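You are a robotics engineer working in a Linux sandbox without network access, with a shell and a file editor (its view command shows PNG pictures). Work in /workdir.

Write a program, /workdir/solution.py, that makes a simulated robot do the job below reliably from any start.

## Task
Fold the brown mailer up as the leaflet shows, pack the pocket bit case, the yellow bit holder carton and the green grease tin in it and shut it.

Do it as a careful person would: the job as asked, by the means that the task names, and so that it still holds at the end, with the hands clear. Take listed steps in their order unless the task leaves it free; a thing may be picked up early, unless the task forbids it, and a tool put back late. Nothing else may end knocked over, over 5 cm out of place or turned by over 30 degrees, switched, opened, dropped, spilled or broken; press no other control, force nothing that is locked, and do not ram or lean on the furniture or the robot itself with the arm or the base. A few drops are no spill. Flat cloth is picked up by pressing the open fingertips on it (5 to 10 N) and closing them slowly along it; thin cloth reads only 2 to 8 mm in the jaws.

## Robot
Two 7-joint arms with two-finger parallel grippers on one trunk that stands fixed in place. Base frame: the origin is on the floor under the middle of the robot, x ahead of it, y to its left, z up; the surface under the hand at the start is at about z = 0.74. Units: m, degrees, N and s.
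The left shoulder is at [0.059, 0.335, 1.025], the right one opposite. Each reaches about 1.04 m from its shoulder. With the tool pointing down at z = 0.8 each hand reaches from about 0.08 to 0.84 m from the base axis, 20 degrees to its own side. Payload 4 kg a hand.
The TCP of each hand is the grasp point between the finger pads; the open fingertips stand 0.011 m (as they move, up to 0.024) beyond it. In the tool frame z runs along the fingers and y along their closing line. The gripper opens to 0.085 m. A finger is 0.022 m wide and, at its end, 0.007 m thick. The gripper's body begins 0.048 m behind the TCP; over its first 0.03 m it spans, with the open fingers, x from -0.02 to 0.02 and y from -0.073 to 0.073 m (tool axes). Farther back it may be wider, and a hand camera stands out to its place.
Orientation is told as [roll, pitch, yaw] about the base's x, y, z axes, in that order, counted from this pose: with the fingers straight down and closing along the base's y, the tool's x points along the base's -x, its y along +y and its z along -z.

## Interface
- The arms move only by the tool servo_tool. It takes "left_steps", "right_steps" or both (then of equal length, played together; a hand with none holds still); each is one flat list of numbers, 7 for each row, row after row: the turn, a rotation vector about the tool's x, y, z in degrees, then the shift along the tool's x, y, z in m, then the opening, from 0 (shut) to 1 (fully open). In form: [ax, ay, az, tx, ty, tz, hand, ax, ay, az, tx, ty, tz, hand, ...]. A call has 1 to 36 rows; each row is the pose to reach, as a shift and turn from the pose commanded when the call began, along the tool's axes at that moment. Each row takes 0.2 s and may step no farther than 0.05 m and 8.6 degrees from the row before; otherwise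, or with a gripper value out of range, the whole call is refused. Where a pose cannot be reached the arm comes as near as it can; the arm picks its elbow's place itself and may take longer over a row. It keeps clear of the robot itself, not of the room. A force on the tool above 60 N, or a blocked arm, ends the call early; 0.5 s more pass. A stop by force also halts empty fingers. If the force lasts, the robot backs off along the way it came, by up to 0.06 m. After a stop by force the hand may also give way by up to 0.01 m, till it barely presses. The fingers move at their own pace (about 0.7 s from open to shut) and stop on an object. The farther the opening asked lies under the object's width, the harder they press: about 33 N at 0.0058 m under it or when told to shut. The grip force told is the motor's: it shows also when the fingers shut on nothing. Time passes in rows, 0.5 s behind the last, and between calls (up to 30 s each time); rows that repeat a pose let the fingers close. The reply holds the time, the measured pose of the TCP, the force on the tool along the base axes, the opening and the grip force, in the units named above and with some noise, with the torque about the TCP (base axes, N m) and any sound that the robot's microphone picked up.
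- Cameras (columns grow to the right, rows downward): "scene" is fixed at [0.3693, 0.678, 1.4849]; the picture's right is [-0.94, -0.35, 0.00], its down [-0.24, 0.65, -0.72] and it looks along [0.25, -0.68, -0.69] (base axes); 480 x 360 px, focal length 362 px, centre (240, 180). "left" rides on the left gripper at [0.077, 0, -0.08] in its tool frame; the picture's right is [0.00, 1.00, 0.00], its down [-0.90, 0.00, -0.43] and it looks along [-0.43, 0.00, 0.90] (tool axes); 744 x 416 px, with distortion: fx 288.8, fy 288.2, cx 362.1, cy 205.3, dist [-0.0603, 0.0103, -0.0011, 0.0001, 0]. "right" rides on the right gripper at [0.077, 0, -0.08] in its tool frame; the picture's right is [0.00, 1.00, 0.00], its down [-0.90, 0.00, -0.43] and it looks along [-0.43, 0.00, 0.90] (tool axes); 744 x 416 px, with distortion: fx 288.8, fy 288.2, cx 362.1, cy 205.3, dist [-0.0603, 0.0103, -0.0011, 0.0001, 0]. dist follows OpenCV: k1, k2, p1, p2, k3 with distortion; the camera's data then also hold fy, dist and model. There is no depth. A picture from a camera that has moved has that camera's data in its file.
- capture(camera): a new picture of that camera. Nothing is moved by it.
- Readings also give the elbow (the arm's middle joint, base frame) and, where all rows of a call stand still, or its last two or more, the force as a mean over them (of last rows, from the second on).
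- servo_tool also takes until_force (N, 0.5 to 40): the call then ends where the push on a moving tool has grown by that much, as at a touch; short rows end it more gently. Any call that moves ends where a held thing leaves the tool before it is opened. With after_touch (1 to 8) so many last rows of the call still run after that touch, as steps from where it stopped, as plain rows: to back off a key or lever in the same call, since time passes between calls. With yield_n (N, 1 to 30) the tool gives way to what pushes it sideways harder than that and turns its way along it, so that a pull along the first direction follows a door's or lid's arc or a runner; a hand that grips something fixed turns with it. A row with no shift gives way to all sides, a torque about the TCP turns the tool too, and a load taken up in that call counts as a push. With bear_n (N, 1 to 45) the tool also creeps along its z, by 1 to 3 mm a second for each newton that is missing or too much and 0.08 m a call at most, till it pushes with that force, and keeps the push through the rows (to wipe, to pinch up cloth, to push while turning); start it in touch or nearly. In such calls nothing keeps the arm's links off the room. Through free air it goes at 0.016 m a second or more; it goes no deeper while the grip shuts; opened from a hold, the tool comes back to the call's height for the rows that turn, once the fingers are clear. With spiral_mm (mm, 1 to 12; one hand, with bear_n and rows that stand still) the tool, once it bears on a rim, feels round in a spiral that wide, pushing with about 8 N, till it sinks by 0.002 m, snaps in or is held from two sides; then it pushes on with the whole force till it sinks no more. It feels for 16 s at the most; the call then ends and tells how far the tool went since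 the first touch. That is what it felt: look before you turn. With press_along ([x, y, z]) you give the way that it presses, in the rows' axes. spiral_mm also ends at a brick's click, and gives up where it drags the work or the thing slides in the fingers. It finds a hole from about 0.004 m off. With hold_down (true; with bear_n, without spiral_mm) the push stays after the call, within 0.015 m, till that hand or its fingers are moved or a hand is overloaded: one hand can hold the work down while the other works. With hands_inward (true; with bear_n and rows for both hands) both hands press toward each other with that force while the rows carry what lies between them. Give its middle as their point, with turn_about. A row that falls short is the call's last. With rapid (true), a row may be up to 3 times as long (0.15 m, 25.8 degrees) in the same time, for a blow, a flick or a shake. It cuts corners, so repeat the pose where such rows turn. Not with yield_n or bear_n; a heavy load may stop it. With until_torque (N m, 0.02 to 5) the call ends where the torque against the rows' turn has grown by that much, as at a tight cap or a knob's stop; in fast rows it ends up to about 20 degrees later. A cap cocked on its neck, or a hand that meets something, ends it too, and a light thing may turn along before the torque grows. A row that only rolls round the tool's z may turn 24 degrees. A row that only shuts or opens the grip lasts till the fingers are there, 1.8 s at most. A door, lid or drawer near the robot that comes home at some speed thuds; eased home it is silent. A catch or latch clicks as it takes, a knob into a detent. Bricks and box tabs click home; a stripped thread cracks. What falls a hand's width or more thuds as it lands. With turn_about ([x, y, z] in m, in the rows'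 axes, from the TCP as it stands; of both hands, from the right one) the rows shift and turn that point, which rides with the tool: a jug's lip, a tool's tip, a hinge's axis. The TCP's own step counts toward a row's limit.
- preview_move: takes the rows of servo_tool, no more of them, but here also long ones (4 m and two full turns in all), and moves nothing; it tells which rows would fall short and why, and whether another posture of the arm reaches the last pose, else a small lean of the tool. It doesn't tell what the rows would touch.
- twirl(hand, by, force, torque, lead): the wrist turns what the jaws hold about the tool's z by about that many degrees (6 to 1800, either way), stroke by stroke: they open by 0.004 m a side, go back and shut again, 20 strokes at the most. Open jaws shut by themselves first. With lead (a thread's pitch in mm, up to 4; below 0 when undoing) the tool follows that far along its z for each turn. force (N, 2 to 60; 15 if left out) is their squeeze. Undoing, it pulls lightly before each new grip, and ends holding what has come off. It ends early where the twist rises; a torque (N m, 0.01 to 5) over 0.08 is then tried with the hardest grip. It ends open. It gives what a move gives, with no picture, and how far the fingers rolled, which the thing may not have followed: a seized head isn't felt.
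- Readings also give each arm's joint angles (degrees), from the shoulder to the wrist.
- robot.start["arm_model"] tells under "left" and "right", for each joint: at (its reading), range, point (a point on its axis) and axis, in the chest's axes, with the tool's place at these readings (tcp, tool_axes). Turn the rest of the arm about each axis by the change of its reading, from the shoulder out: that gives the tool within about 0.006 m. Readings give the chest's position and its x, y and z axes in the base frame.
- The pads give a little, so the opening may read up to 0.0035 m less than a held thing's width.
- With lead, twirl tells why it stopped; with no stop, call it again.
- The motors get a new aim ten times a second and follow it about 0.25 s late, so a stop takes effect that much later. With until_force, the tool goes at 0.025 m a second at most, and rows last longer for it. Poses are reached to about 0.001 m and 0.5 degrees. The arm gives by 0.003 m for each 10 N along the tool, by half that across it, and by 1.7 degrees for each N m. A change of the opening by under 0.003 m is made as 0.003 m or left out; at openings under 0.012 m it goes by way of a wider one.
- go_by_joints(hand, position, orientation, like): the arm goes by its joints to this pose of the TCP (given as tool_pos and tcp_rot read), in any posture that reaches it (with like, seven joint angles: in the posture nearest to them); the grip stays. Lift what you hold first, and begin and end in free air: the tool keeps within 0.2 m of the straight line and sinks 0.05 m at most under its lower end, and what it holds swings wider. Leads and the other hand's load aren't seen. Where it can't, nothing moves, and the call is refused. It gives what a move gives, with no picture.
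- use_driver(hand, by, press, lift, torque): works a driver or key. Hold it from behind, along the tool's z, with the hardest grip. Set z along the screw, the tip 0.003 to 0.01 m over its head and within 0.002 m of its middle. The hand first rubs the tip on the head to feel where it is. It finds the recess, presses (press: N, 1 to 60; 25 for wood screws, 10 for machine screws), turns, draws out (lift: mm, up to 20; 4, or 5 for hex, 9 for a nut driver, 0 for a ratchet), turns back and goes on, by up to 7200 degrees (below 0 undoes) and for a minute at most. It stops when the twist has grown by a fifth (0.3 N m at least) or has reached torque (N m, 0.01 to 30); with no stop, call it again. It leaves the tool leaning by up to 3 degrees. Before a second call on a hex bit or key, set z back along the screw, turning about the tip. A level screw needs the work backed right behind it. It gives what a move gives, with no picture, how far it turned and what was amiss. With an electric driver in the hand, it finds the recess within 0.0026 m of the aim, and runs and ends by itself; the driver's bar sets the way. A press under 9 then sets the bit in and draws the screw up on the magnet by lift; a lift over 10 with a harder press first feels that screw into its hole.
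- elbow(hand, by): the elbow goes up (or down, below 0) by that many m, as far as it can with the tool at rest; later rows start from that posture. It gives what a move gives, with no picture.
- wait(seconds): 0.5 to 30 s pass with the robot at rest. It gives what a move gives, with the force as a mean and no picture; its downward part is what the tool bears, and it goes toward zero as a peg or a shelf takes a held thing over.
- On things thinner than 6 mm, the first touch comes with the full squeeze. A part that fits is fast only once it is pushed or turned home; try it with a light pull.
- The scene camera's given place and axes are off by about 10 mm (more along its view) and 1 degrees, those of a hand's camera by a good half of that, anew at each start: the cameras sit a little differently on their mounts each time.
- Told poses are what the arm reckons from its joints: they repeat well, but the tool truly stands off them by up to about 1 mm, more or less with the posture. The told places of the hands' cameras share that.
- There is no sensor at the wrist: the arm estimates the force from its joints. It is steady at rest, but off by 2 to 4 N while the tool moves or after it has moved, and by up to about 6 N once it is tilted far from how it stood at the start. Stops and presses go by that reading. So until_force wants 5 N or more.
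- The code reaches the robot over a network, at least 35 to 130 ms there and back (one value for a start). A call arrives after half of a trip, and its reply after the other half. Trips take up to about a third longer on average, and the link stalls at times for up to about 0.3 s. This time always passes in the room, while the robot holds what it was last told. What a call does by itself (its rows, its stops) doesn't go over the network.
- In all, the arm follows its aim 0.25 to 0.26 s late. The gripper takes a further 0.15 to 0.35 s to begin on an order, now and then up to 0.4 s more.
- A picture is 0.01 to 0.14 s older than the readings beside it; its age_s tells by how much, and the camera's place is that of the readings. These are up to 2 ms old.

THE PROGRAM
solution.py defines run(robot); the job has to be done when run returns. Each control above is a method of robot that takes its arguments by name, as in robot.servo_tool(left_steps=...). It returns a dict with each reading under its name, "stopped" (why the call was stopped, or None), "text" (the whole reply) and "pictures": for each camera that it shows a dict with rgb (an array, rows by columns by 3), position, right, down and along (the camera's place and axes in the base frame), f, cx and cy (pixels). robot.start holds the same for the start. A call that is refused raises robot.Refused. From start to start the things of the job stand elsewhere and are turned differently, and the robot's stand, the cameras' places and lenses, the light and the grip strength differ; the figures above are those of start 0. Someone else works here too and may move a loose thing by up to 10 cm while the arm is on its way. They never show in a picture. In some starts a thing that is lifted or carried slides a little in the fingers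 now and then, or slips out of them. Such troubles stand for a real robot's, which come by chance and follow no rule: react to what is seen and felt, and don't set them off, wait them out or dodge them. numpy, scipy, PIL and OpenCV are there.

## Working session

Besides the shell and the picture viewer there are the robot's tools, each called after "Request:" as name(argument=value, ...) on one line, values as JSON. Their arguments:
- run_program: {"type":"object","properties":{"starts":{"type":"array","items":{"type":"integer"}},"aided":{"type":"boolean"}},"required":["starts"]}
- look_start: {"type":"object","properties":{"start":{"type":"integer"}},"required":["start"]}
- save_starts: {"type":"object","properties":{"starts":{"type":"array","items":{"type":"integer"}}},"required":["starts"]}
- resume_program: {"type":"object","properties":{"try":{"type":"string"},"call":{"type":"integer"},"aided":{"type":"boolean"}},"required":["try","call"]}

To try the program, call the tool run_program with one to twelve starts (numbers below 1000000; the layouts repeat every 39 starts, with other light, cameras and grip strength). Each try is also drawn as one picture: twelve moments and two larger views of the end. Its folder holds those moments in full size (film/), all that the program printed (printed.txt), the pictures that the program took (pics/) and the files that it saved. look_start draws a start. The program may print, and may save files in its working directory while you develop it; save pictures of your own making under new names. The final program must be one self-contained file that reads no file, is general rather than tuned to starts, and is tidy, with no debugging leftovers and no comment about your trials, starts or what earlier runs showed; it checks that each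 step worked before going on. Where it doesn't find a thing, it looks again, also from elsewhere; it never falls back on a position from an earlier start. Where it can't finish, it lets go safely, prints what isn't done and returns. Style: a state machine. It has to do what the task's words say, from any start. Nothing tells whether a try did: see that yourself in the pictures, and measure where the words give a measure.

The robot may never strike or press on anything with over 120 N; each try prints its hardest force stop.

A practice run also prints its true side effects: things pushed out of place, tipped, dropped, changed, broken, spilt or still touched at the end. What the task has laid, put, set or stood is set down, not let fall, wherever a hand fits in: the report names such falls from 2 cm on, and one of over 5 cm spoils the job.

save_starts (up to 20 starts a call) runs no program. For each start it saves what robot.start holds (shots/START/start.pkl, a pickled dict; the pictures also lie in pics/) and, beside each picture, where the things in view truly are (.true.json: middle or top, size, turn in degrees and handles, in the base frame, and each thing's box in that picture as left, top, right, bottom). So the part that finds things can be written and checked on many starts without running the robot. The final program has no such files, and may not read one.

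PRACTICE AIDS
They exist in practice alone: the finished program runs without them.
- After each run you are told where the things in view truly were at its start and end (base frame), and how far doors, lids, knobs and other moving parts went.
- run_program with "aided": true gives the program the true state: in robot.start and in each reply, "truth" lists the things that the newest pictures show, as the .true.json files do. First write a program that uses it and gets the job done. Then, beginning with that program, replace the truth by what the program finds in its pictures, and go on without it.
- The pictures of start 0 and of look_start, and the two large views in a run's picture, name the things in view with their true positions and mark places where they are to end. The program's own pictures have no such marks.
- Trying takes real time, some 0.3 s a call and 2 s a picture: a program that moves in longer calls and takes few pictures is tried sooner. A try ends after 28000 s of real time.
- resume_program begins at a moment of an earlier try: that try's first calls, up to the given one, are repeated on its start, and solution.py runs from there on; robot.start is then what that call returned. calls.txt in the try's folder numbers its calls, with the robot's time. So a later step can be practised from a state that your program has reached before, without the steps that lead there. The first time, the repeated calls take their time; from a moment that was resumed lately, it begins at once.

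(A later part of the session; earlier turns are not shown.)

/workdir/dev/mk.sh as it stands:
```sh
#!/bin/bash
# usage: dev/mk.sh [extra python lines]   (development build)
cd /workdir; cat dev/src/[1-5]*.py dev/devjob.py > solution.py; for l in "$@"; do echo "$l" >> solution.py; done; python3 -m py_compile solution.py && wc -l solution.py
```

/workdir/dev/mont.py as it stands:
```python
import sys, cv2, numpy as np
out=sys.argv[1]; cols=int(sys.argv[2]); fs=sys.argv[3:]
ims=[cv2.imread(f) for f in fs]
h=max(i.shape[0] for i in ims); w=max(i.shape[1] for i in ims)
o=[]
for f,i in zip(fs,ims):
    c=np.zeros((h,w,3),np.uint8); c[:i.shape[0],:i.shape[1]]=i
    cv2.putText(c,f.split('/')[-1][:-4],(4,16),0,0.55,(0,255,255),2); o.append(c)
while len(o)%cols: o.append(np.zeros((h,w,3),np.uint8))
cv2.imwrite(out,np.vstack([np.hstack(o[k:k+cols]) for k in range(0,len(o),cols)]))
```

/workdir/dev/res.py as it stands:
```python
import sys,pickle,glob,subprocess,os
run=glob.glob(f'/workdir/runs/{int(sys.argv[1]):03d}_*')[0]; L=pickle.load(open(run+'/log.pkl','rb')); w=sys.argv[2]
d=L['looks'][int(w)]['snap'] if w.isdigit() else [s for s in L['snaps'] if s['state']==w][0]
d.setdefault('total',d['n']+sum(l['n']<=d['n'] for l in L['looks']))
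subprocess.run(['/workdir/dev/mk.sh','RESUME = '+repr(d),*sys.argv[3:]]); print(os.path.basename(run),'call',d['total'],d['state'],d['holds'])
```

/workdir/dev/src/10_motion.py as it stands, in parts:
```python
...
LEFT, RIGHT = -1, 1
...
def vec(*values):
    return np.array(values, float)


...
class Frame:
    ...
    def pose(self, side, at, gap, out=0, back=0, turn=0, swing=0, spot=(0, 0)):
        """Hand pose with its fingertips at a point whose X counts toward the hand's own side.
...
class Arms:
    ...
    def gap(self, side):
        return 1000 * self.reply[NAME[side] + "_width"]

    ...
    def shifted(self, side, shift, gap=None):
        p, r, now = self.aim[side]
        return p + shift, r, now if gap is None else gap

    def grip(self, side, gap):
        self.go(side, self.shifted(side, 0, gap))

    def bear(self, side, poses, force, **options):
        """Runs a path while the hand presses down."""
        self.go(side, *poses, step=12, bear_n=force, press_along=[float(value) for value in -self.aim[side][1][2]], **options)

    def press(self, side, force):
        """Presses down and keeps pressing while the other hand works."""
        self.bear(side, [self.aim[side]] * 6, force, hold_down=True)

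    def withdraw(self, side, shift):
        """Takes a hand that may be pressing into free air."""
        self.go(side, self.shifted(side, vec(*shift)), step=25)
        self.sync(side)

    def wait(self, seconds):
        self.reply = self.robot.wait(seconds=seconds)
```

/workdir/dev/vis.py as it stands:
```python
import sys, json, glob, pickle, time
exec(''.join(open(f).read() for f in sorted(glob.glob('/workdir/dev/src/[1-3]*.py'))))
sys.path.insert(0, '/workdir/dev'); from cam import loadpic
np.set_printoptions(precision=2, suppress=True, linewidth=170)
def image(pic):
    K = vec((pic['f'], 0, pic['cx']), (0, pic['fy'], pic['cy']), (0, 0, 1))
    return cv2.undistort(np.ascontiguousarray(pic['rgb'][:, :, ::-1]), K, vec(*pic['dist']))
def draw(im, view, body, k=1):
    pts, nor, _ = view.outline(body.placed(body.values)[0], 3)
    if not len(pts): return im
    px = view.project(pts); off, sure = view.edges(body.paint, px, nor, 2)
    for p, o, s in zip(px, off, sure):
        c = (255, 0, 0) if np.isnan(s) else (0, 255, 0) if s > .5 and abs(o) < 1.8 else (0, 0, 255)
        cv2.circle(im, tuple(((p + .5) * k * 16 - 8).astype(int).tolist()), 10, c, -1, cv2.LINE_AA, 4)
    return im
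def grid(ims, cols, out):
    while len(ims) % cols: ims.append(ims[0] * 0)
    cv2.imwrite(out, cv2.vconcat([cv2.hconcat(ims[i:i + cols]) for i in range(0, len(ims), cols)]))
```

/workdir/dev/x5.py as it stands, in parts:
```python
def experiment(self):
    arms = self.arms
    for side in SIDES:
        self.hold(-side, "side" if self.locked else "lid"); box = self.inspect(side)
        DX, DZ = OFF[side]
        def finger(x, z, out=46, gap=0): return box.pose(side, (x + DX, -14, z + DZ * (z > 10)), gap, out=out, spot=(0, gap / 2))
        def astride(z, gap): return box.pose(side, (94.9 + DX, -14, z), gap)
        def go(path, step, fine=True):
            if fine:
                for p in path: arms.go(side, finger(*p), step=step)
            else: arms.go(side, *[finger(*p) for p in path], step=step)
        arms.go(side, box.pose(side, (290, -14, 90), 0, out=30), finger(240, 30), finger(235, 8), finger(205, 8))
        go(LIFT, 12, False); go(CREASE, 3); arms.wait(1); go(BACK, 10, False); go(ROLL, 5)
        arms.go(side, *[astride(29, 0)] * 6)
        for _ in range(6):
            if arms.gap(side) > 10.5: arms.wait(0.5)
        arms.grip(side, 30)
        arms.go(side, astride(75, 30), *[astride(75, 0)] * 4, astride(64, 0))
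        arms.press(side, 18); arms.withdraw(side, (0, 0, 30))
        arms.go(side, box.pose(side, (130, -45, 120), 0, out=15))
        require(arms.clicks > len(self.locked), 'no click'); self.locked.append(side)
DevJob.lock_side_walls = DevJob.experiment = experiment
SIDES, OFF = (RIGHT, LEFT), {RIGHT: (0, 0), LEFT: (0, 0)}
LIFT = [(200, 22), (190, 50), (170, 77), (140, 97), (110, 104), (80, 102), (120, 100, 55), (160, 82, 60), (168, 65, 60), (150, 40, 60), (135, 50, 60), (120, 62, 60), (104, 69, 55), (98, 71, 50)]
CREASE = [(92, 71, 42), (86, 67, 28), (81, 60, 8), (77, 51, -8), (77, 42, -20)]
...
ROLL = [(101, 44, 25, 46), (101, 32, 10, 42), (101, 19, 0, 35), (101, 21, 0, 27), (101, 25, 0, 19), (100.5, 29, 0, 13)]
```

```bash
cd /workdir; python3 dev/calls.py 44 0 220 R;  python3 dev/calls.py 42 161 165 R
```

```text
146 t405 exper:1142 r[93 -13 67] g0.0 F[2 -1 -1] m 545 -10 -91 t0 F87 lbe82 rfe90 rbe90 ro90 rt70 ri108 [89.8 69.9 108.4 tab 90.2 3.4]
147 t406 exper:1143 r[95 -14 32] g24.2 F[1 0 -2] m 545 -10 -91 t0  [89.8 69.8 108.4 tab 90.1 3.4]
148 t408 exper:1143 r[95 -15 32] g9.4 F[4 -1 -1] m 545 -10 -91 t0  [90.1 70.8 109.3 tab 92.0 3.2]
149 t409 exper:1144 r[95 -14 31] g9.4 F[4 -2 6] m 545 -10 -91 t0  [90.0 70.9 109.2 tab 92.0 3.2]
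150 t410 exper:1144 r[95 -14 31] g9.4 F[5 -3 11] m 545 -10 -91 t0  [90.1 70.9 109.2 tab 92.0 3.2]
151 t411 exper:1144 r[95 -14 31] g9.4 F[5 -4 15] m 545 -10 -91 t0  [90.3 70.9 109.2 tab 92.0 3.2]
152 t412 exper:1144 r[95 -14 31] g9.4 F[7 -6 22] m 545 -10 -91 t0  [90.3 71.2 108.9 tab 92.0 3.2]
153 t414 exper:1144 r[95 -14 31] g9.4 F[8 -7 27] m 545 -10 -91 t0 rt72 [90.4 72.0 108.2 tab 92.0 3.1]
154 t414 exper:1144 r[95 -14 30] g9.7 F[8 -8 29] m 545 -10 -91 t0 rt80 ri100 [90.4 80.4 100.0 tab 92.0 2.1] !heard: click
155 t416 exper:1144 r[95 -14 29] g9.7 F[9 -9 33] m 545 -10 -91 t0 B90 rt86 ri94 [90.4 86.4 94.1 tab 92.0 1.4]
156 t418 exper:1145 r[95 -14 29] g20.3 F[2 0 -1] m 545 -10 -91 t0  [89.5 86.0 93.3 tab 90.8 1.5]
157 t421 exper:1146 r[95 -14 64] g0.0 F[1 0 -1] m 545 -10 -91 t0  [89.5 86.0 93.3 tab 90.8 1.5]
158 t422 exper:1150 r[95 -14 94] g0.0 F[0 1 -2] m 545 -10 -91 t0 lfe84 [89.5 86.0 93.3 tab 90.8 1.5]
161 t394 exper:1148 r[90 -12 22] g20.7 F[2 -1 -3] m 544 -9 -92 t1 rt90 ri74 [88.9 90.0 73.5 tab 75.0 3.9]
162 t396 exper:1148 r[92 -13 27] g16.8 F[4 -2 -2] m 544 -11 -91 t2 rt78 ri90 [89.0 78.5 90.5 tab 80.5 3.7]
163 t397 exper:1149 r[95 -13 26] g9.7 F[6 -2 -2] m 544 -10 -91 t2 rt70 ri110 [90.0 69.8 110.3 tab 92.0 3.3]
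164 t399 exper:1152 r[92 -13 28] g30.4 F[1 -1 -1] m 544 -10 -91 t1  [89.8 69.7 109.0 tab 90.6 3.4]
165 t402 exper:1153 r[92 -13 62] g0.0 F[2 0 1] m 544 -10 -91 t0  [89.8 69.7 108.8 tab 90.4 3.4]
```

```bash
cd /workdir
python3 - <<'E'
import re
s=open('dev/x5.py').read()
a=s.index("        arms.go(side, *[astride(29"); b=s.index("        arms.go(side, box.pose(side, (130, -45")
s=s[:a]+"""        arms.go(side, *[astride(25, 0)] * 6)
        for _ in range(6):
            if arms.gap(side) > 10.5: arms.wait(0.5)
        arms.bear(side, [arms.aim[side]] * 8, 40)
        arms.go(side, *[astride(25, 26)] * 3)
        arms.go(side, astride(75, 26), *[astride(75, 0)] * 4, astride(64, 0))
        arms.press(side, 22); arms.withdraw(side, (0, 0, 30))
"""+s[b:]
s=re.sub(r'ROLL = .*','ROLL = [(101, 44, 25, 46), (101, 32, 10, 42), (101, 17, 0, 35), (101, 18, 0, 27), (101, 21, 0, 19), (100.5, 25, 0, 13)]',s)
s=s.replace("{RIGHT: (0, 0), LEFT: (0, 0)}","{RIGHT: (2.5, 1), LEFT: (-2.5, -1)}").replace("go(CREASE, 3)","go(CREASE, 3, False)").replace("go(ROLL, 5)","go(ROLL[:3], 5, False); go(ROLL[3:], 2, False)")
open('dev/x5.py','w').write(s)
E
python3 dev/res.py 38 1 "$(cat dev/x5.py)"
```

```text
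1163 solution.py
038_start3 call 182 experiment {-1: 'lid'}
```

Request:
resume_program(try="038_start3", call=182, aided=true)

```text
start 3: the program ran to its end; ended at 470 s after 51 calls; force stops 0; side effects: mailer right side is still touched; mailer right inner is still touched; picture: runs/045_start3/film.png
truly, at the start (base frame, m): brown mailer middle [0.6, 0.086, 0.741], turned -82.0 degrees; pocket bit case middle [0.603, 0.362, 0.748], turned -171.0 degrees; brown mailer inside top [0.604, 0.087, 0.743], turned -82.0 degrees; yellow bit holder carton middle [0.787, -0.091, 0.748], turned 10.0 degrees; green grease tin middle [0.511, -0.199, 0.748], turned -178.0 degrees; brown mailer right inner wall middle [0.625, -0.104, 0.741], turned to -0.0 degrees (shut 90.0, open 0.0); brown mailer right front ear middle [0.537, -0.041, 0.741], turned to -0.0 degrees (shut 90.0, open 0.0); brown mailer left inner wall middle [0.574, 0.276, 0.741], turned to -0.0 degrees (shut 90.0, open 0.0); brown mailer right wall top middle [0.621, -0.072, 0.741], turned to -0.0 degrees (shut 90.0, open 0.0); brown mailer left wall top middle [0.578, 0.244, 0.741], turned to -0.0 degrees (shut 90.0, open 0.0); brown mailer right outer wall middle [0.617, -0.04, 0.741], turned to -0.0 degrees (shut 90.0, open 0.0); brown mailer left outer wall middle [0.583, 0.212, 0.741], turned to -0.0 degrees (shut 90.0, open 0.0); brown mailer left front ear middle [0.506, 0.192, 0.741], turned to -0.0 degrees (shut 90.0, open 0.0); brown mailer left back ear middle [0.662, 0.213, 0.741], turned to 0.0 degrees (shut 90.0, open 0.0); brown mailer right back ear middle [0.694, -0.02, 0.741], turned to 0.0 degrees (shut 90.0, open 0.0); brown mailer front wall middle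 [0.52, 0.075, 0.741], turned to 0.0 degrees (shut 90.0, open 0.0)
truly, at the end (base frame, m): brown mailer middle [0.545, -0.011, 0.742], turned -91.0 degrees; pocket bit case middle [0.603, 0.362, 0.748], turned -171.0 degrees; brown mailer inside top [0.549, -0.011, 0.743], turned -91.0 degrees; yellow bit holder carton middle [0.735, -0.223, 0.748], turned 11.0 degrees; green grease tin middle [0.613, -0.268, 0.748], turned -178.0 degrees; brown mailer right wall top middle [0.543, -0.106, 0.8], turned to 88.7 degrees (shut 90.0, open 0.0); brown mailer right inner wall middle [0.543, -0.103, 0.771], turned to 91.8 degrees (shut 90.0, open 0.0); brown mailer right front ear middle [0.514, -0.106, 0.77], turned to 89.4 degrees (shut 90.0, open 0.0); brown mailer right outer wall middle [0.543, -0.11, 0.771], turned to 89.6 degrees (shut 90.0, open 0.0); brown mailer right back ear middle [0.573, -0.107, 0.769], turned to 89.4 degrees (shut 90.0, open 0.0); brown mailer left inner wall middle [0.547, 0.098, 0.81], turned to 34.2 degrees (shut 90.0, open 0.0); brown mailer right lid wing middle [0.595, -0.12, 0.85], turned to 0.0 degrees (shut 90.0, open 0.0); brown mailer front wall middle [0.493, -0.01, 0.77], turned to 88.8 degrees (shut 90.0, open 0.0); brown mailer left wall top middle [0.547, 0.122, 0.79], turned to 58.0 degrees (shut 90.0, open 0.0); brown mailer left lid wing middle [0.598, 0.096, 0.85], turned to 0.4 degrees (shut 90.0, open 0.0); brown mailer back wall middle [0.597, -0.012, 0.771], turned to 89.3 degrees (shut 90.0, open 0.0)
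truly, parts that move: brown mailer right inner wall turns from 90 (shut) to 0 (open) degrees: -0 at the start, -0 to 110.1 on the way, 91.8 at the end; brown mailer right front ear turns from 90 (shut) to 0 (open) degrees: -0 at the start, -0 to 90 on the way, 89.4 at the end; brown mailer left inner wall turns from 90 (shut) to 0 (open) degrees: -0 at the start, -0 to 60.3 on the way, 34.2 at the end; brown mailer right wall top turns from 90 (shut) to 0 (open) degrees: -0 at the start, -0 to 98 on the way, 88.7 at the end; brown mailer left wall top turns from 90 (shut) to 0 (open) degrees: -0 at the start, -0 to 98.8 on the way, 58 at the end; brown mailer right outer wall turns from 90 (shut) to 0 (open) degrees: -0 at the start, -0 to 90.4 on the way, 89.6 at the end; brown mailer left outer wall turns from 90 (shut) to 0 (open) degrees: -0 at the start, -0 to 90.5 on the way, 52 at the end; brown mailer left front ear turns from 90 (shut) to 0 (open) degrees: -0 at the start, -0 to 90.3 on the way, 85.5 at the end
FAIL experiment n 193 Trouble('no click') ['experiment:1157', 'require:580']
cpu 0
```

```bash
cd /workdir; python3 dev/calls.py 45 148 220 | cut -c1-140
```

```text
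148 t369 exper:1148 r[114 -13 66] g0.0 F[1 2 0] m 545 -8 -92 t0 L2 rfe88 rbe88 ro78 ri24
149 t371 exper:1148 r[101 -13 70] g0.0 F[0 1 2] m 545 -8 -92 t0 ro89
150 t376 exper:1148 r[78 -11 45] g0.0 F[-2 -1 4] m 544 -8 -92 t0 rt91 ri49
151 t377 exper:1148 m 544 -8 -92 t0 
152 t384 exper:1148 r[86 -14 66] g49.9 F[2 1 0] m 545 -9 -91 t0 F87 ro86 rt50 ri25
153 t387 exper:1148 r[84 -13 18] g34.3 F[0 -2 1] m 545 -9 -91 t0 ro89 rt98 ri50
154 t390 exper:1148 r[95 -13 24] g9.7 F[3 -2 -5] m 544 -11 -91 t2 rfe90 rbe90 rt70 ri110
155 t391 exper:1149 r[95 -12 24] g9.7 F[3 -2 -1] m 544 -11 -91 t1 rt80 ri100 !stopped in row 2 (right hand): the held thing left the tool; t
156 t392 exper:1149 r[95 -11 24] g9.7 F[3 -2 -1] m 544 -11 -92 t1  !heard: click
157 t394 exper:1152 r[95 -9 13] g9.7 F[9 -8 34] m 544 -11 -92 t0 rt85 ri96
158 t396 exper:1153 r[93 -15 7] g26.5 F[2 -1 0] m 544 -11 -91 t0 ri94
159 t398 exper:1154 r[95 -15 56] g9.7 F[6 -4 19] m 545 -11 -91 t0 F89
160 t400 exper:1155 r[95 -15 56] g9.7 F[7 -5 22] m 545 -11 -91 t0 
161 t401 exper:1155 r[91 -13 72] g9.7 F[3 1 -4] m 543 -15 -92 t4 
162 t402 exper:1156 r[116 -34 112] g0.0 F[0 0 0] m 543 -15 -92 t3  !stopped in row 2 (right hand): the held thing left the tool; the comma
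163 t403 exper:1156 r[122 -41 120] g0.0 F[1 0 -1] m 543 -16 -92 t3 
164 t405 relea:660 l[-83 50 104] g40.2 F[2 -2 -2] m 544 -14 -91 t0 
165 t406 relea:661 l[-178 49 159] g40.2 F[0 -1 0] m 544 -14 -91 t0 
166 t408 relea:662 l[-221 -47 184] g40.2 F[2 -3 0] m 544 -14 -91 t0 
167 t410 inspe:615 r[210 -41 185] g40.6 F[2 1 -1] m 544 -14 -91 t0 
168 t414 hold:651 r[94 -6 30] g40.6 F[0 0 -1] m 544 -14 -91 t0 
169 t415 hold:652 r[96 -5 29] g9.7 F[0 0 -1] m 544 -13 -91 t0 
170 t417 hold:654 r[96 -4 29] g9.7 F[1 -1 10] m 544 -13 -91 t0 
171 t418 inspe:615 l[-213 -49 184] g40.2 F[2 -2 -2] m 544 -13 -91 t0 
172 t422 exper:1147 l[-203 -13 9] g0.0 F[0 -1 -1] m 544 -13 -91 t0 lo2 lt2 li29 rt87
173 t430 exper:1148 l[-109 -14 65] g0.0 F[0 -1 0] m 545 -13 -91 t0 lfe89 lbe89 lo82
174 t431 exper:1148 l[-96 -14 70] g0.0 F[-2 -3 1] m 545 -13 -91 t0 lo90 lt4
175 t436 exper:1148 l[-73 -14 43] g0.0 F[1 -1 3] m 545 -14 -91 t0 lo87 lt82 li55
176 t438 exper:1148 m 545 -14 -91 t0 
177 t444 exper:1148 l[-85 -15 66] g53.4 F[0 1 4] m 546 -15 -91 t0 lo82 lt59 li23
178 t448 exper:1148 l[-92 -16 21] g51.9 F[-9 -2 4] m 547 -18 -92 t0 lo90 lt99 li59
179 t450 exper:1148 l[-93 -15 29] g45.6 F[-1 -3 4] m 546 -16 -91 t0 
180 t452 exper:1149 l[-93 -15 30] g44.9 F[0 -2 4] m 546 -16 -91 t0 
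181 t453 exper:1151 m 546 -16 -91 t0 
182 t454 exper:1151 m 546 -16 -91 t0 
183 t455 exper:1151 m 546 -16 -91 t0 
184 t456 exper:1151 m 546 -16 -91 t0 
185 t458 exper:1151 m 546 -16 -91 t0 
186 t459 exper:1151 m 546 -16 -91 t0 
187 t461 exper:1152 l[-86 -14 16] g72.2 F[8 -8 32] m 546 -16 -91 t0 lo88 lt95 li50
188 t462 exper:1153 l[-99 -16 11] g64.4 F[0 -2 -1] m 545 -10 -91 t0 lt97 li59 ri92 !stopped in row 3 (left hand): the held thing left the to
189 t463 exper:1153 l[-89 -15 25] g26.5 F[3 -1 -2] m 545 -10 -91 t0 
190 t466 exper:1154 l[-90 -15 64] g0.0 F[1 -2 -1] m 545 -11 -91 t0 lfe85 lbe86 lo52 lt73 li41
191 t468 exper:1155 l[-90 -15 60] g0.0 F[-2 -7 23] m 545 -11 -91 t0 lfe88 lbe88 lt67 li52 rt89
192 t469 exper:1155 l[-90 -15 77] g0.0 F[1 -2 -1] m 545 -11 -91 t0 lfe86 lbe86 lt64 li37
193 t470 exper:1156 l[-128 -46 120] g0.0 F[0 -2 0] m 545 -11 -91 t0 lt58 li34
```

```bash
cd /workdir; grep -E " 44[0-9]\.| 45[0-2]\." runs/045_start3/calls.txt; cat > solution.py <<'E'
def run(robot):
    for c in ('left','right'): robot.capture(camera=c)
    print(robot.start['text'][:900])
E
```

```text
217 444.1 s servo_tool
218 447.7 s servo_tool
219 450.1 s servo_tool
220 451.9 s servo_tool
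```

Request:
resume_program(try="045_start3", call=218, aided=true)

```text
start 3: the program ran to its end; ended at 448 s after 2 calls; force stops 0; side effects: mailer right side is still touched; mailer right inner is still touched; mailer left inner is still touched; mailer left side is still touched; mailer left roll is still touched; picture: runs/046_start3/film.png
truly, at the start (base frame, m): brown mailer middle [0.6, 0.086, 0.741], turned -82.0 degrees; pocket bit case middle [0.603, 0.362, 0.748], turned -171.0 degrees; brown mailer inside top [0.604, 0.087, 0.743], turned -82.0 degrees; yellow bit holder carton middle [0.787, -0.091, 0.748], turned 10.0 degrees; green grease tin middle [0.511, -0.199, 0.748], turned -178.0 degrees; brown mailer right inner wall middle [0.625, -0.104, 0.741], turned to -0.0 degrees (shut 90.0, open 0.0); brown mailer right front ear middle [0.537, -0.041, 0.741], turned to -0.0 degrees (shut 90.0, open 0.0); brown mailer left inner wall middle [0.574, 0.276, 0.741], turned to -0.0 degrees (shut 90.0, open 0.0); brown mailer right wall top middle [0.621, -0.072, 0.741], turned to -0.0 degrees (shut 90.0, open 0.0); brown mailer left wall top middle [0.578, 0.244, 0.741], turned to -0.0 degrees (shut 90.0, open 0.0); brown mailer right outer wall middle [0.617, -0.04, 0.741], turned to -0.0 degrees (shut 90.0, open 0.0); brown mailer left outer wall middle [0.583, 0.212, 0.741], turned to -0.0 degrees (shut 90.0, open 0.0); brown mailer left front ear middle [0.506, 0.192, 0.741], turned to -0.0 degrees (shut 90.0, open 0.0); brown mailer left back ear middle [0.662, 0.213, 0.741], turned to 0.0 degrees (shut 90.0, open 0.0); brown mailer right back ear middle [0.694, -0.02, 0.741], turned to 0.0 degrees (shut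 90.0, open 0.0); brown mailer front wall middle [0.52, 0.075, 0.741], turned to 0.0 degrees (shut 90.0, open 0.0)
truly, at the end (base frame, m): brown mailer middle [0.547, -0.018, 0.741], turned -92.0 degrees; pocket bit case middle [0.603, 0.362, 0.748], turned -171.0 degrees; brown mailer inside top [0.551, -0.018, 0.743], turned -92.0 degrees; yellow bit holder carton middle [0.735, -0.223, 0.748], turned 11.0 degrees; green grease tin middle [0.613, -0.268, 0.748], turned -178.0 degrees; brown mailer right wall top middle [0.544, -0.112, 0.8], turned to 87.7 degrees (shut 90.0, open 0.0); brown mailer left outer wall middle [0.55, 0.08, 0.771], turned to 90.5 degrees (shut 90.0, open 0.0); brown mailer left front ear middle [0.52, 0.078, 0.77], turned to 90.3 degrees (shut 90.0, open 0.0); brown mailer left inner wall middle [0.549, 0.063, 0.772], turned to 59.2 degrees (shut 90.0, open 0.0); brown mailer left wall top middle [0.55, 0.076, 0.799], turned to 98.8 degrees (shut 90.0, open 0.0); brown mailer right inner wall middle [0.544, -0.11, 0.772], turned to 92.8 degrees (shut 90.0, open 0.0); brown mailer right front ear middle [0.514, -0.112, 0.77], turned to 89.8 degrees (shut 90.0, open 0.0); brown mailer right outer wall middle [0.544, -0.116, 0.771], turned to 90.4 degrees (shut 90.0, open 0.0); brown mailer right back ear middle [0.573, -0.114, 0.769], turned to 89.8 degrees (shut 90.0, open 0.0); brown mailer right lid wing middle [0.595, -0.128, 0.85], turned to 0.0 degrees (shut 90.0, open 0.0); brown mailer left lid wing middle [0.601, 0.088, 0.85], turned to 0.4 degrees (shut 90.0, open 0.0)
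truly, parts that move: brown mailer right inner wall turns from 90 (shut) to 0 (open) degrees: -0 at the start, -0 to 110.1 on the way, 92.8 at the end; brown mailer right front ear turns from 90 (shut) to 0 (open) degrees: -0 at the start, -0 to 90 on the way, 89.8 at the end; brown mailer left inner wall turns from 90 (shut) to 0 (open) degrees: -0 at the start, -0 to 59.2 on the way, 59.2 at the end; brown mailer right wall top turns from 90 (shut) to 0 (open) degrees: -0 at the start, -0 to 98 on the way, 87.7 at the end; brown mailer left wall top turns from 90 (shut) to 0 (open) degrees: -0 at the start, -0 to 98.8 on the way, 98.8 at the end; brown mailer right outer wall turns from 90 (shut) to 0 (open) degrees: -0 at the start, -0 to 90.4 on the way, 90.4 at the end; brown mailer left outer wall turns from 90 (shut) to 0 (open) degrees: -0 at the start, -0 to 90.5 on the way, 90.5 at the end; brown mailer left front ear turns from 90 (shut) to 0 (open) degrees: -0 at the start, -0 to 90.3 on the way, 90.3 at the end
t: 447.7
left_tool_pos: [0.5342, 0.0746, 0.7818]
left_tcp_rot: [0.0, -0.1, -0.6]
left_force: [-1.8, 9.4, 3.9]
left_ft_torque: [-0.08, -0.13, -0.1]
left_width: 0.0519
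left_finger_force: 6.8
left_joint angles: [3.6, 57.7, -46.7, 84.8, 46.5, 58.0, 118.4]
left_elbow: [0.4128, 0.3149, 1.254]
right_tool_pos: [0.5278, -0.1127, 0.7882]
right_tcp_rot: [-0.6, -30.7, -1.4]
right_force: [-0.8, -5.9, 9.5]
right_still pressing with: 10
right_ft_torque: [-0.18, -0.52, -0.15]
right_width: 0.0097
right_finger_force: 28.5
right_joint angles: [25.8, 41.1, -13.9, 118.6, 100.3, 27.4, 49.0]
right_elbow: [0.3099, -0.2149, 1.3428]
left joints allow a turn about the tool's z of: [70.0, -360.0]
chest position: [-0.0003, -0.0, 1.0249]
chest axes: [[1.0, 0.0, 0.0003], [0.0, 1.0, -0.0001], [-0.0003, 0.0001, 1.0]]
```

```bash
cd /workdir; ls runs/046_start3/pics; python3 dev/mont.py /tmp/m.png 1 runs/046_start3/pics/*left.png runs/046_start3/pics/*right.png
```

```text
263_left.json
263_left.png
264_right.json
264_right.png
```

View /tmp/m.png

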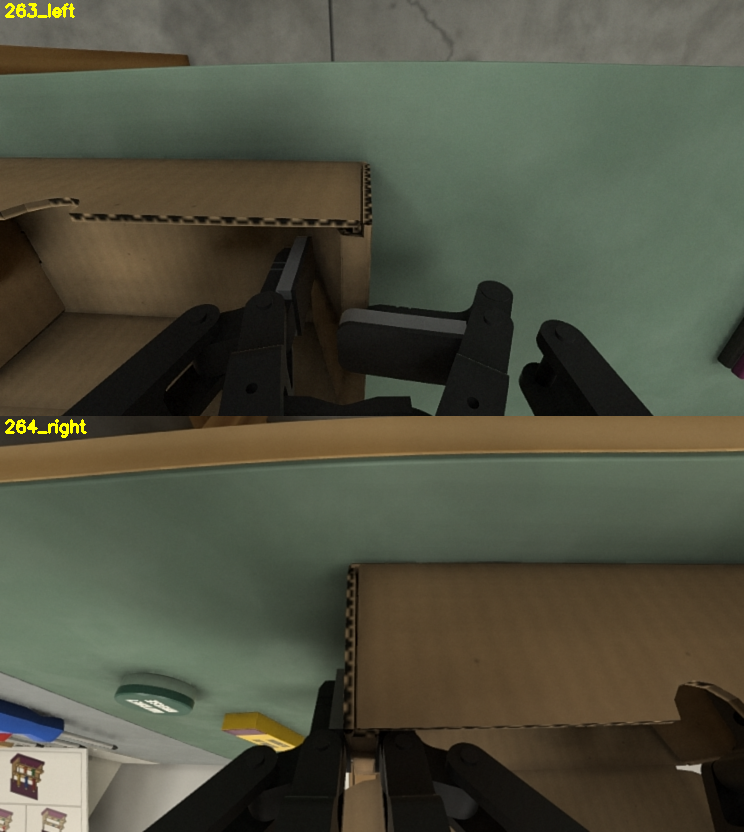

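```bash
cd /workdir
python3 - <<'E'
import re
s=open('dev/x5.py').read()
s=s.replace("""        arms.go(side, *[astride(25, 26)] * 3)
        arms.go(side, astride(75, 26), *[astride(75, 0)] * 4""","""        arms.grip(side, 24); arms.withdraw(side, (0, 0, 70))
        arms.go(side, astride(75, 24), *[astride(75, 0)] * 4""")
s=re.sub(r'BACK = .*','BACK = [(77, 52, -8), (82, 66, 10), (105, 76, 35), (135, 70, 55), (160, 52, 62), (160, 22, 62, 52), (160, 22, 62, 52), (146, 22, 62, 52)]\nUP = [(130, 32, 60, 46), (116, 40, 56, 44), (101, 42, 48, 50), (101, 38, 40, 70)]',s)
s=re.sub(r'ROLL = .*','ROLL = [(101, 36, 25, 61), (101, 30, 10, 49), (101, 21, 0, 35), (101, 21, 0, 27), (101, 23, 0, 19), (100.5, 25, 0, 13)]',s)
s=s.replace("go(ROLL[:3], 5, False)","go(UP, 5); go(ROLL[:3], 5)").replace("{RIGHT: (2.5, 1), LEFT: (-2.5, -1)}","{RIGHT: (-2.5, 1), LEFT: (2.5, -1)}")
open('dev/x5.py','w').write(s)
E
python3 dev/res.py 38 1 "$(cat dev/x5.py)"
```

```text
1164 solution.py
038_start3 call 182 experiment {-1: 'lid'}
```

Request:
resume_program(try="038_start3", call=182, aided=true)

```text
start 3: the program ran to its end; ended at 484 s after 62 calls; force stops 0; side effects: mailer right side is still touched; mailer right inner is still touched; picture: runs/047_start3/film.png
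truly, at the start (base frame, m): brown mailer middle [0.6, 0.086, 0.741], turned -82.0 degrees; pocket bit case middle [0.603, 0.362, 0.748], turned -171.0 degrees; brown mailer inside top [0.604, 0.087, 0.743], turned -82.0 degrees; yellow bit holder carton middle [0.787, -0.091, 0.748], turned 10.0 degrees; green grease tin middle [0.511, -0.199, 0.748], turned -178.0 degrees; brown mailer right inner wall middle [0.625, -0.104, 0.741], turned to -0.0 degrees (shut 90.0, open 0.0); brown mailer right front ear middle [0.537, -0.041, 0.741], turned to -0.0 degrees (shut 90.0, open 0.0); brown mailer left inner wall middle [0.574, 0.276, 0.741], turned to -0.0 degrees (shut 90.0, open 0.0); brown mailer right wall top middle [0.621, -0.072, 0.741], turned to -0.0 degrees (shut 90.0, open 0.0); brown mailer left wall top middle [0.578, 0.244, 0.741], turned to -0.0 degrees (shut 90.0, open 0.0); brown mailer right outer wall middle [0.617, -0.04, 0.741], turned to -0.0 degrees (shut 90.0, open 0.0); brown mailer left outer wall middle [0.583, 0.212, 0.741], turned to -0.0 degrees (shut 90.0, open 0.0); brown mailer left front ear middle [0.506, 0.192, 0.741], turned to -0.0 degrees (shut 90.0, open 0.0); brown mailer left back ear middle [0.662, 0.213, 0.741], turned to 0.0 degrees (shut 90.0, open 0.0); brown mailer right back ear middle [0.694, -0.02, 0.741], turned to 0.0 degrees (shut 90.0, open 0.0); brown mailer front wall middle [0.52, 0.075, 0.741], turned to 0.0 degrees (shut 90.0, open 0.0)
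truly, at the end (base frame, m): brown mailer middle [0.546, -0.007, 0.741], turned -92.0 degrees; pocket bit case middle [0.603, 0.362, 0.748], turned -171.0 degrees; brown mailer inside top [0.55, -0.007, 0.743], turned -92.0 degrees; yellow bit holder carton middle [0.735, -0.223, 0.748], turned 11.0 degrees; green grease tin middle [0.613, -0.268, 0.748], turned -178.0 degrees; brown mailer right wall top middle [0.542, -0.102, 0.799], turned to 94.5 degrees (shut 90.0, open 0.0); brown mailer right front ear middle [0.514, -0.101, 0.769], turned to 89.5 degrees (shut 90.0, open 0.0); brown mailer right inner wall middle [0.543, -0.099, 0.771], turned to 86.0 degrees (shut 90.0, open 0.0); brown mailer right outer wall middle [0.542, -0.106, 0.771], turned to 89.6 degrees (shut 90.0, open 0.0); brown mailer right back ear middle [0.572, -0.103, 0.769], turned to 89.4 degrees (shut 90.0, open 0.0); brown mailer left inner wall middle [0.549, 0.108, 0.807], turned to 68.5 degrees (shut 90.0, open 0.0); brown mailer right lid wing middle [0.594, -0.117, 0.85], turned to 0.0 degrees (shut 90.0, open 0.0); brown mailer front wall middle [0.495, -0.006, 0.77], turned to 91.1 degrees (shut 90.0, open 0.0); brown mailer left wall top middle [0.55, 0.131, 0.788], turned to 29.1 degrees (shut 90.0, open 0.0); brown mailer left lid wing middle [0.6, 0.099, 0.85], turned to 0.7 degrees (shut 90.0, open 0.0); brown mailer back wall middle [0.597, -0.009, 0.771], turned to 89.3 degrees (shut 90.0, open 0.0)
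truly, parts that move: brown mailer right inner wall turns from 90 (shut) to 0 (open) degrees: -0 at the start, -0 to 109.7 on the way, 86 at the end; brown mailer right front ear turns from 90 (shut) to 0 (open) degrees: -0 at the start, -0 to 90 on the way, 89.5 at the end; brown mailer left inner wall turns from 90 (shut) to 0 (open) degrees: -0 at the start, -0 to 127.2 on the way, 68.5 at the end; brown mailer right wall top turns from 90 (shut) to 0 (open) degrees: -0 at the start, -0 to 97.3 on the way, 94.5 at the end; brown mailer left wall top turns from 90 (shut) to 0 (open) degrees: -0 at the start, -0 to 84.4 on the way, 29.1 at the end; brown mailer right outer wall turns from 90 (shut) to 0 (open) degrees: -0 at the start, -0 to 90.4 on the way, 89.6 at the end; brown mailer left outer wall turns from 90 (shut) to 0 (open) degrees: -0 at the start, -0 to 90.5 on the way, 48.1 at the end; brown mailer left front ear turns from 90 (shut) to 0 (open) degrees: -0 at the start, -0 to 93.2 on the way, 87 at the end
FAIL experiment n 204 Trouble('no click') ['experiment:1157', 'require:580']
cpu 1
```

```bash
cd /workdir; python3 dev/calls.py 47 150 220 | cut -c1-120 | grep -v -E "relea|inspe"
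```

```text
150 t375 exper:1148 r[73 -13 44] g0.0 F[-2 -1 2] m 545 -8 -92 t0 ro87 rt86 ri48
151 t376 exper:1148 m 545 -8 -92 t0 
152 t382 exper:1148 r[131 -12 45] g51.9 F[1 3 0] m 545 -9 -92 t0 rfe85 rbe86 ro54 rt54 ri26
153 t383 exper:1148 r[115 -12 53] g48.0 F[0 3 1] m 545 -9 -92 t0 ro62
154 t384 exper:1148 r[100 -12 59] g45.2 F[2 2 -1] m 545 -9 -92 t0 rfe87 rbe88 ro71 rt52 ri28
155 t386 exper:1148 r[81 -12 61] g50.7 F[4 -1 -1] m 544 -9 -92 t0 F87 rfe90 rbe90 ro90 rt46 ri25
156 t388 exper:1148 r[71 -12 62] g71.4 F[3 2 -1] m 544 -9 -92 t0 
157 t389 exper:1148 r[71 -13 50] g61.6 F[5 0 1] m 544 -8 -92 t0 rt60 ri30
158 t390 exper:1148 r[76 -11 36] g47.6 F[6 -1 3] m 544 -8 -92 t0 rt78 ri40
159 t391 exper:1148 r[84 -10 24] g33.5 F[6 -1 4] m 544 -8 -92 t0 rt97 ri47
160 t394 exper:1148 r[90 -10 25] g19.1 F[2 1 -1] m 543 -9 -92 t0 rt88 ri77
161 t396 exper:1149 r[91 -10 24] g18.7 F[2 1 -1] m 543 -9 -92 t0 rt85 ri80
162 t397 exper:1151 m 543 -9 -92 t0 ri82
163 t398 exper:1151 m 543 -9 -92 t0 rt82 ri84
164 t399 exper:1151 m 543 -9 -92 t0 ri86
165 t400 exper:1151 m 543 -9 -92 t0 rt80 ri88
166 t401 exper:1151 m 543 -9 -92 t0 
167 t402 exper:1151 m 543 -9 -92 t0 rt78 ri90
168 t405 exper:1152 r[95 -8 2] g10.5 F[10 -2 21] m 543 -8 -92 t0 rt69 ri110
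169 t407 exper:1153 r[94 -7 2] g23.8 F[0 0 -1] m 543 -9 -92 t0 rt78 ri101
170 t408 exper:1153 r[91 -10 61] g23.8 F[0 0 -1] m 543 -9 -92 t0 
171 t411 exper:1154 r[92 -11 64] g0.0 F[0 1 -1] m 543 -9 -92 t0 
172 t413 exper:1155 r[90 -10 59] g0.0 F[4 -3 22] m 543 -9 -92 t0 rt94 ri85 !heard: click
173 t414 exper:1155 r[91 -11 76] g0.0 F[0 0 0] m 543 -9 -92 t0 
174 t416 exper:1156 r[130 -40 119] g0.0 F[1 0 0] m 543 -9 -92 t0 
179 t427 hold:651 r[96 -5 30] g40.2 F[0 0 0] m 543 -9 -92 t0 
180 t428 hold:652 r[95 -6 29] g9.7 F[1 1 0] m 544 -9 -92 t0 F89
181 t430 hold:654 r[96 -6 29] g9.7 F[3 -2 11] m 545 -8 -92 t0 
183 t435 exper:1147 l[-209 -14 9] g0.0 F[1 -1 -1] m 545 -8 -92 t0 
184 t442 exper:1148 l[-115 -15 66] g0.0 F[-1 0 0] m 546 -8 -92 t1 lfe88 lbe88 lo76 lt2
185 t444 exper:1148 l[-101 -15 71] g0.0 F[0 0 2] m 546 -8 -92 t0 lo87
186 t449 exper:1148 l[-78 -15 44] g0.0 F[0 -2 2] m 546 -9 -92 t0 lt84 li60
187 t451 exper:1148 m 546 -8 -92 t0 
188 t456 exper:1148 l[-135 -16 44] g51.9 F[2 -1 0] m 546 -7 -92 t0 lfe85 lbe85 lo50 lt47 li32
189 t457 exper:1148 l[-120 -15 51] g46.0 F[0 -2 0] m 546 -7 -92 t0 lo57 lt52
190 t459 exper:1148 l[-105 -15 57] g46.0 F[1 -2 1] m 546 -7 -92 t0 lfe87 lbe87 lo62 li34
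191 t460 exper:1148 l[-87 -15 60] g49.9 F[1 -3 1] m 545 -8 -92 t0 lfe89 lbe89 lo83 lt46 li32
192 t462 exper:1148 l[-77 -15 60] g71.0 F[0 -1 -1] m 546 -8 -92 t0 lo81 lt48
193 t463 exper:1148 l[-80 -15 48] g64.4 F[-5 -3 -1] m 546 -9 -92 t0 lo74 lt54 li53
194 t465 exper:1148 l[-80 -15 38] g53.0 F[-2 -2 5] m 546 -9 -92 t0 lfe93 lo79 lt11 li111
195 t466 exper:1148 l[-79 -15 26] g46.0 F[6 -1 -1] m 546 -6 -92 t0 F91 lfe89 lo86 lt7 li127
196 t469 exper:1148 l[-94 -15 24] g12.5 F[2 -1 -2] m 546 -6 -92 t0 lo90 lt54 li122
197 t471 exper:1149 l[-95 -15 24] g9.4 F[2 -1 -1] m 546 -6 -92 t1 lt58
198 t473 exper:1152 l[-95 -13 13] g9.4 F[-5 -8 33] m 546 -6 -92 t0 lt63 li117
199 t476 exper:1153 l[-95 -13 14] g24.6 F[0 -1 0] m 546 -6 -92 t0 lt59 li112
200 t477 exper:1153 l[-96 -13 64] g24.6 F[-1 -2 -2] m 545 -6 -92 t0 lo78 lt33 li74
201 t480 exper:1154 l[-96 -14 65] g0.0 F[1 0 -2] m 546 -7 -92 t0 lfe87 lbe85 lo49 lt36 li80
202 t482 exper:1155 l[-96 -14 59] g0.0 F[-4 -6 23] m 546 -7 -92 t0 lbe88 li85
203 t483 exper:1155 l[-96 -14 76] g0.0 F[0 -2 -3] m 546 -7 -92 t0 lbe85 lt32 li73
204 t484 exper:1156 l[-129 -46 120] g0.0 F[0 -1 -1] m 546 -7 -92 t0 lt29 li68
```

```bash
cd /workdir
python3 - <<'E'
import re
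s=open('dev/x5.py').read()
s=re.sub(r'UP = .*','UP = [(130, 32, 60, 46), (114, 41, 56, 44), (96, 44, 48, 48), (95, 42, 38, 62)]',s)
s=re.sub(r'ROLL = .*','ROLL = [(95, 40, 23, 53), (95, 30, 10, 43), (96, 17, 0, 30), (98, 16, 0, 23), (99.5, 19, 0, 17), (100.5, 24, 0, 12)]',s)
s=s.replace("{RIGHT: (-2.5, 1), LEFT: (2.5, -1)}","{RIGHT: (2.5, -1), LEFT: (-2.5, 1)}").replace("go(UP, 5)","go(UP, 5, False)")
s=s.replace("if arms.gap(side) > 10.5: arms.wait(0.5)","if arms.gap(side) > 10.5: arms.go(side, arms.shifted(side, vec(0, 0, 2)), step=0.7)")
open('dev/x5.py','w').write(s)
E
python3 dev/res.py 38 1 "$(cat dev/x5.py)"
```

```text
1164 solution.py
038_start3 call 182 experiment {-1: 'lid'}
```

Request:
resume_program(try="038_start3", call=182, aided=true)

```text
start 3: the program ran to its end; ended at 470 s after 50 calls; force stops 0; side effects: mailer right side is still touched; mailer right inner is still touched; picture: runs/048_start3/film.png
truly, at the start (base frame, m): brown mailer middle [0.6, 0.086, 0.741], turned -82.0 degrees; pocket bit case middle [0.603, 0.362, 0.748], turned -171.0 degrees; brown mailer inside top [0.604, 0.087, 0.743], turned -82.0 degrees; yellow bit holder carton middle [0.787, -0.091, 0.748], turned 10.0 degrees; green grease tin middle [0.511, -0.199, 0.748], turned -178.0 degrees; brown mailer right inner wall middle [0.625, -0.104, 0.741], turned to -0.0 degrees (shut 90.0, open 0.0); brown mailer right front ear middle [0.537, -0.041, 0.741], turned to -0.0 degrees (shut 90.0, open 0.0); brown mailer left inner wall middle [0.574, 0.276, 0.741], turned to -0.0 degrees (shut 90.0, open 0.0); brown mailer right wall top middle [0.621, -0.072, 0.741], turned to -0.0 degrees (shut 90.0, open 0.0); brown mailer left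 wall top middle [0.578, 0.244, 0.741], turned to -0.0 degrees (shut 90.0, open 0.0); brown mailer right outer wall middle [0.617, -0.04, 0.741], turned to -0.0 degrees (shut 90.0, open 0.0); brown mailer left outer wall middle [0.583, 0.212, 0.741], turned to -0.0 degrees (shut 90.0, open 0.0); brown mailer left front ear middle [0.506, 0.192, 0.741], turned to -0.0 degrees (shut 90.0, open 0.0); brown mailer left back ear middle [0.662, 0.213, 0.741], turned to 0.0 degrees (shut 90.0, open 0.0); brown mailer right back ear middle [0.694, -0.02, 0.741], turned to 0.0 degrees (shut 90.0, open 0.0); brown mailer front wall middle [0.52, 0.075, 0.741], turned to 0.0 degrees (shut 90.0, open 0.0)
truly, at the end (base frame, m): brown mailer middle [0.545, -0.009, 0.742], turned -91.0 degrees; pocket bit case middle [0.603, 0.362, 0.748], turned -171.0 degrees; brown mailer inside top [0.549, -0.009, 0.743], turned -91.0 degrees; yellow bit holder carton middle [0.735, -0.223, 0.748], turned 11.0 degrees; green grease tin middle [0.613, -0.268, 0.748], turned -178.0 degrees; brown mailer right wall top middle [0.543, -0.104, 0.799], turned to 94.2 degrees (shut 90.0, open 0.0); brown mailer right front ear middle [0.513, -0.103, 0.769], turned to 89.5 degrees (shut 90.0, open 0.0); brown mailer right inner wall middle [0.543, -0.101, 0.771], turned to 86.3 degrees (shut 90.0, open 0.0); brown mailer right outer wall middle [0.543, -0.107, 0.771], turned to 89.9 degrees (shut 90.0, open 0.0); brown mailer right back ear middle [0.572, -0.105, 0.769], turned to 89.5 degrees (shut 90.0, open 0.0); brown mailer right lid wing middle [0.595, -0.118, 0.85], turned to 0.0 degrees (shut 90.0, open 0.0); brown mailer front wall middle [0.493, -0.008, 0.77], turned to 89.2 degrees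 (shut 90.0, open 0.0); brown mailer left wall top middle [0.547, 0.086, 0.799], turned to 94.1 degrees (shut 90.0, open 0.0); brown mailer left lid wing middle [0.599, 0.098, 0.85], turned to 0.1 degrees (shut 90.0, open 0.0); brown mailer back wall middle [0.597, -0.01, 0.771], turned to 89.2 degrees (shut 90.0, open 0.0); brown mailer left front ear middle [0.518, 0.087, 0.769], turned to 89.4 degrees (shut 90.0, open 0.0)
truly, parts that move: brown mailer right inner wall turns from 90 (shut) to 0 (open) degrees: -0 at the start, -0 to 109.9 on the way, 86.3 at the end; brown mailer right front ear turns from 90 (shut) to 0 (open) degrees: -0 at the start, -0 to 90 on the way, 89.5 at the end; brown mailer left inner wall turns from 90 (shut) to 0 (open) degrees: -0 at the start, -0 to 110 on the way, 85.2 at the end; brown mailer right wall top turns from 90 (shut) to 0 (open) degrees: -0 at the start, -0 to 98.9 on the way, 94.2 at the end; brown mailer left wall top turns from 90 (shut) to 0 (open) degrees: -0 at the start, -0 to 96.6 on the way, 94.1 at the end; brown mailer right outer wall turns from 90 (shut) to 0 (open) degrees: -0 at the start, -0 to 90.4 on the way, 89.9 at the end; brown mailer left outer wall turns from 90 (shut) to 0 (open) degrees: -0 at the start, -0 to 90.4 on the way, 89.5 at the end; brown mailer left front ear turns from 90 (shut) to 0 (open) degrees: -0 at the start, -0 to 90.1 on the way, 89.4 at the end
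DONE
cpu 0
```

```bash
cd /workdir; python3 dev/calls.py 48 150 220 | cut -c1-120 | grep -v -E "relea|inspe|hold"
```

```text
150 t375 exper:1148 r[77 -11 43] g0.0 F[-3 0 3] m 544 -8 -92 t0 rt92 ri51
151 t377 exper:1148 m 544 -8 -92 t0 rt95
152 t382 exper:1148 r[134 -13 43] g51.5 F[1 2 0] m 544 -10 -91 t0 rfe85 rbe86 ro51 rt55 ri25
153 t386 exper:1148 r[74 -12 59] g63.2 F[5 -1 -2] m 544 -9 -92 t0 F87 rfe90 rbe90 ro90 rt51
154 t387 exper:1148 r[74 -12 49] g53.4 F[4 -1 0] m 544 -8 -92 t0 rt65 ri29
155 t388 exper:1148 r[78 -11 34] g42.9 F[5 0 2] m 544 -8 -92 t0 rt84 ri38
156 t390 exper:1148 r[85 -10 19] g29.6 F[6 0 3] m 544 -8 -92 t0 rt99 ri53
157 t392 exper:1148 r[93 -10 21] g14.0 F[0 0 -5] m 542 -11 -92 t1 rt72 ri102
158 t394 exper:1149 r[95 -9 23] g9.7 F[3 0 -5] m 542 -11 -92 t1 rt70 ri110
159 t396 exper:1152 r[96 -8 11] g9.7 F[10 -7 33] m 543 -9 -92 t0 rt84 ri96 !heard: click
160 t399 exper:1153 r[95 -10 12] g24.6 F[1 0 0] m 543 -9 -91 t0 
161 t400 exper:1153 r[97 -12 62] g24.6 F[1 0 -2] m 543 -9 -91 t0 
162 t403 exper:1154 r[95 -13 63] g0.0 F[1 0 -1] m 544 -10 -91 t0 
163 t404 exper:1155 r[94 -12 60] g0.0 F[3 -5 22] m 544 -10 -91 t0 rt94 ri85
164 t406 exper:1155 r[94 -12 76] g0.0 F[1 1 -2] m 544 -10 -91 t0 
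165 t407 exper:1156 r[128 -44 121] g0.0 F[1 1 -1] m 544 -10 -91 t0 
174 t424 exper:1147 l[-202 -15 8] g0.0 F[1 -1 -2] m 545 -9 -91 t0 lo2 lt2 li29
175 t432 exper:1148 l[-109 -15 67] g0.0 F[1 -4 -1] m 545 -9 -91 t0 lfe89 lbe89 lo81
176 t433 exper:1148 l[-95 -15 72] g0.0 F[1 -2 0] m 545 -9 -91 t0 lo90 lt4
177 t438 exper:1148 l[-73 -15 45] g0.0 F[1 -1 -1] m 545 -10 -91 t0 lo86 lt80 li53
178 t440 exper:1148 m 545 -10 -91 t0 
179 t445 exper:1148 l[-132 -15 46] g52.3 F[0 1 1] m 545 -10 -91 t0 lfe86 lbe86 lo53 lt49 li29
180 t448 exper:1148 l[-73 -14 62] g63.2 F[-5 -2 -2] m 545 -11 -91 t0 lfe90 lbe90 lo90 lt43
181 t450 exper:1148 l[-74 -14 52] g53.8 F[-5 -3 2] m 545 -12 -91 t0 lt57 li35
182 t451 exper:1148 l[-78 -14 37] g43.3 F[-6 -2 4] m 545 -12 -91 t0 lt75 li45
183 t453 exper:1148 l[-85 -13 22] g28.9 F[-5 -2 2] m 545 -12 -91 t0 lt97 li55
184 t456 exper:1148 l[-93 -14 24] g12.9 F[-2 -1 -3] m 544 -10 -91 t1 lt71 li104
185 t458 exper:1149 l[-94 -14 24] g9.4 F[-4 -1 -2] m 544 -9 -91 t1 li110
186 t460 exper:1152 l[-95 -12 13] g9.4 F[-10 -11 34] m 544 -10 -91 t0 lt83 li97 !heard: click
187 t462 exper:1153 l[-95 -12 13] g24.6 F[-1 -2 -1] m 545 -10 -91 t0 
188 t463 exper:1153 l[-93 -15 64] g24.6 F[1 -2 -2] m 545 -9 -91 t0 
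189 t466 exper:1154 l[-92 -15 64] g0.0 F[1 -1 -1] m 545 -9 -91 t0 
190 t468 exper:1155 l[-91 -14 59] g0.0 F[-2 -7 23] m 545 -9 -91 t0 lt94 li85
191 t469 exper:1155 l[-92 -14 76] g0.0 F[1 -2 -1] m 545 -9 -91 t0 
192 t470 exper:1156 l[-130 -46 120] g0.0 F[1 -2 0] m 545 -9 -91 t0 
```

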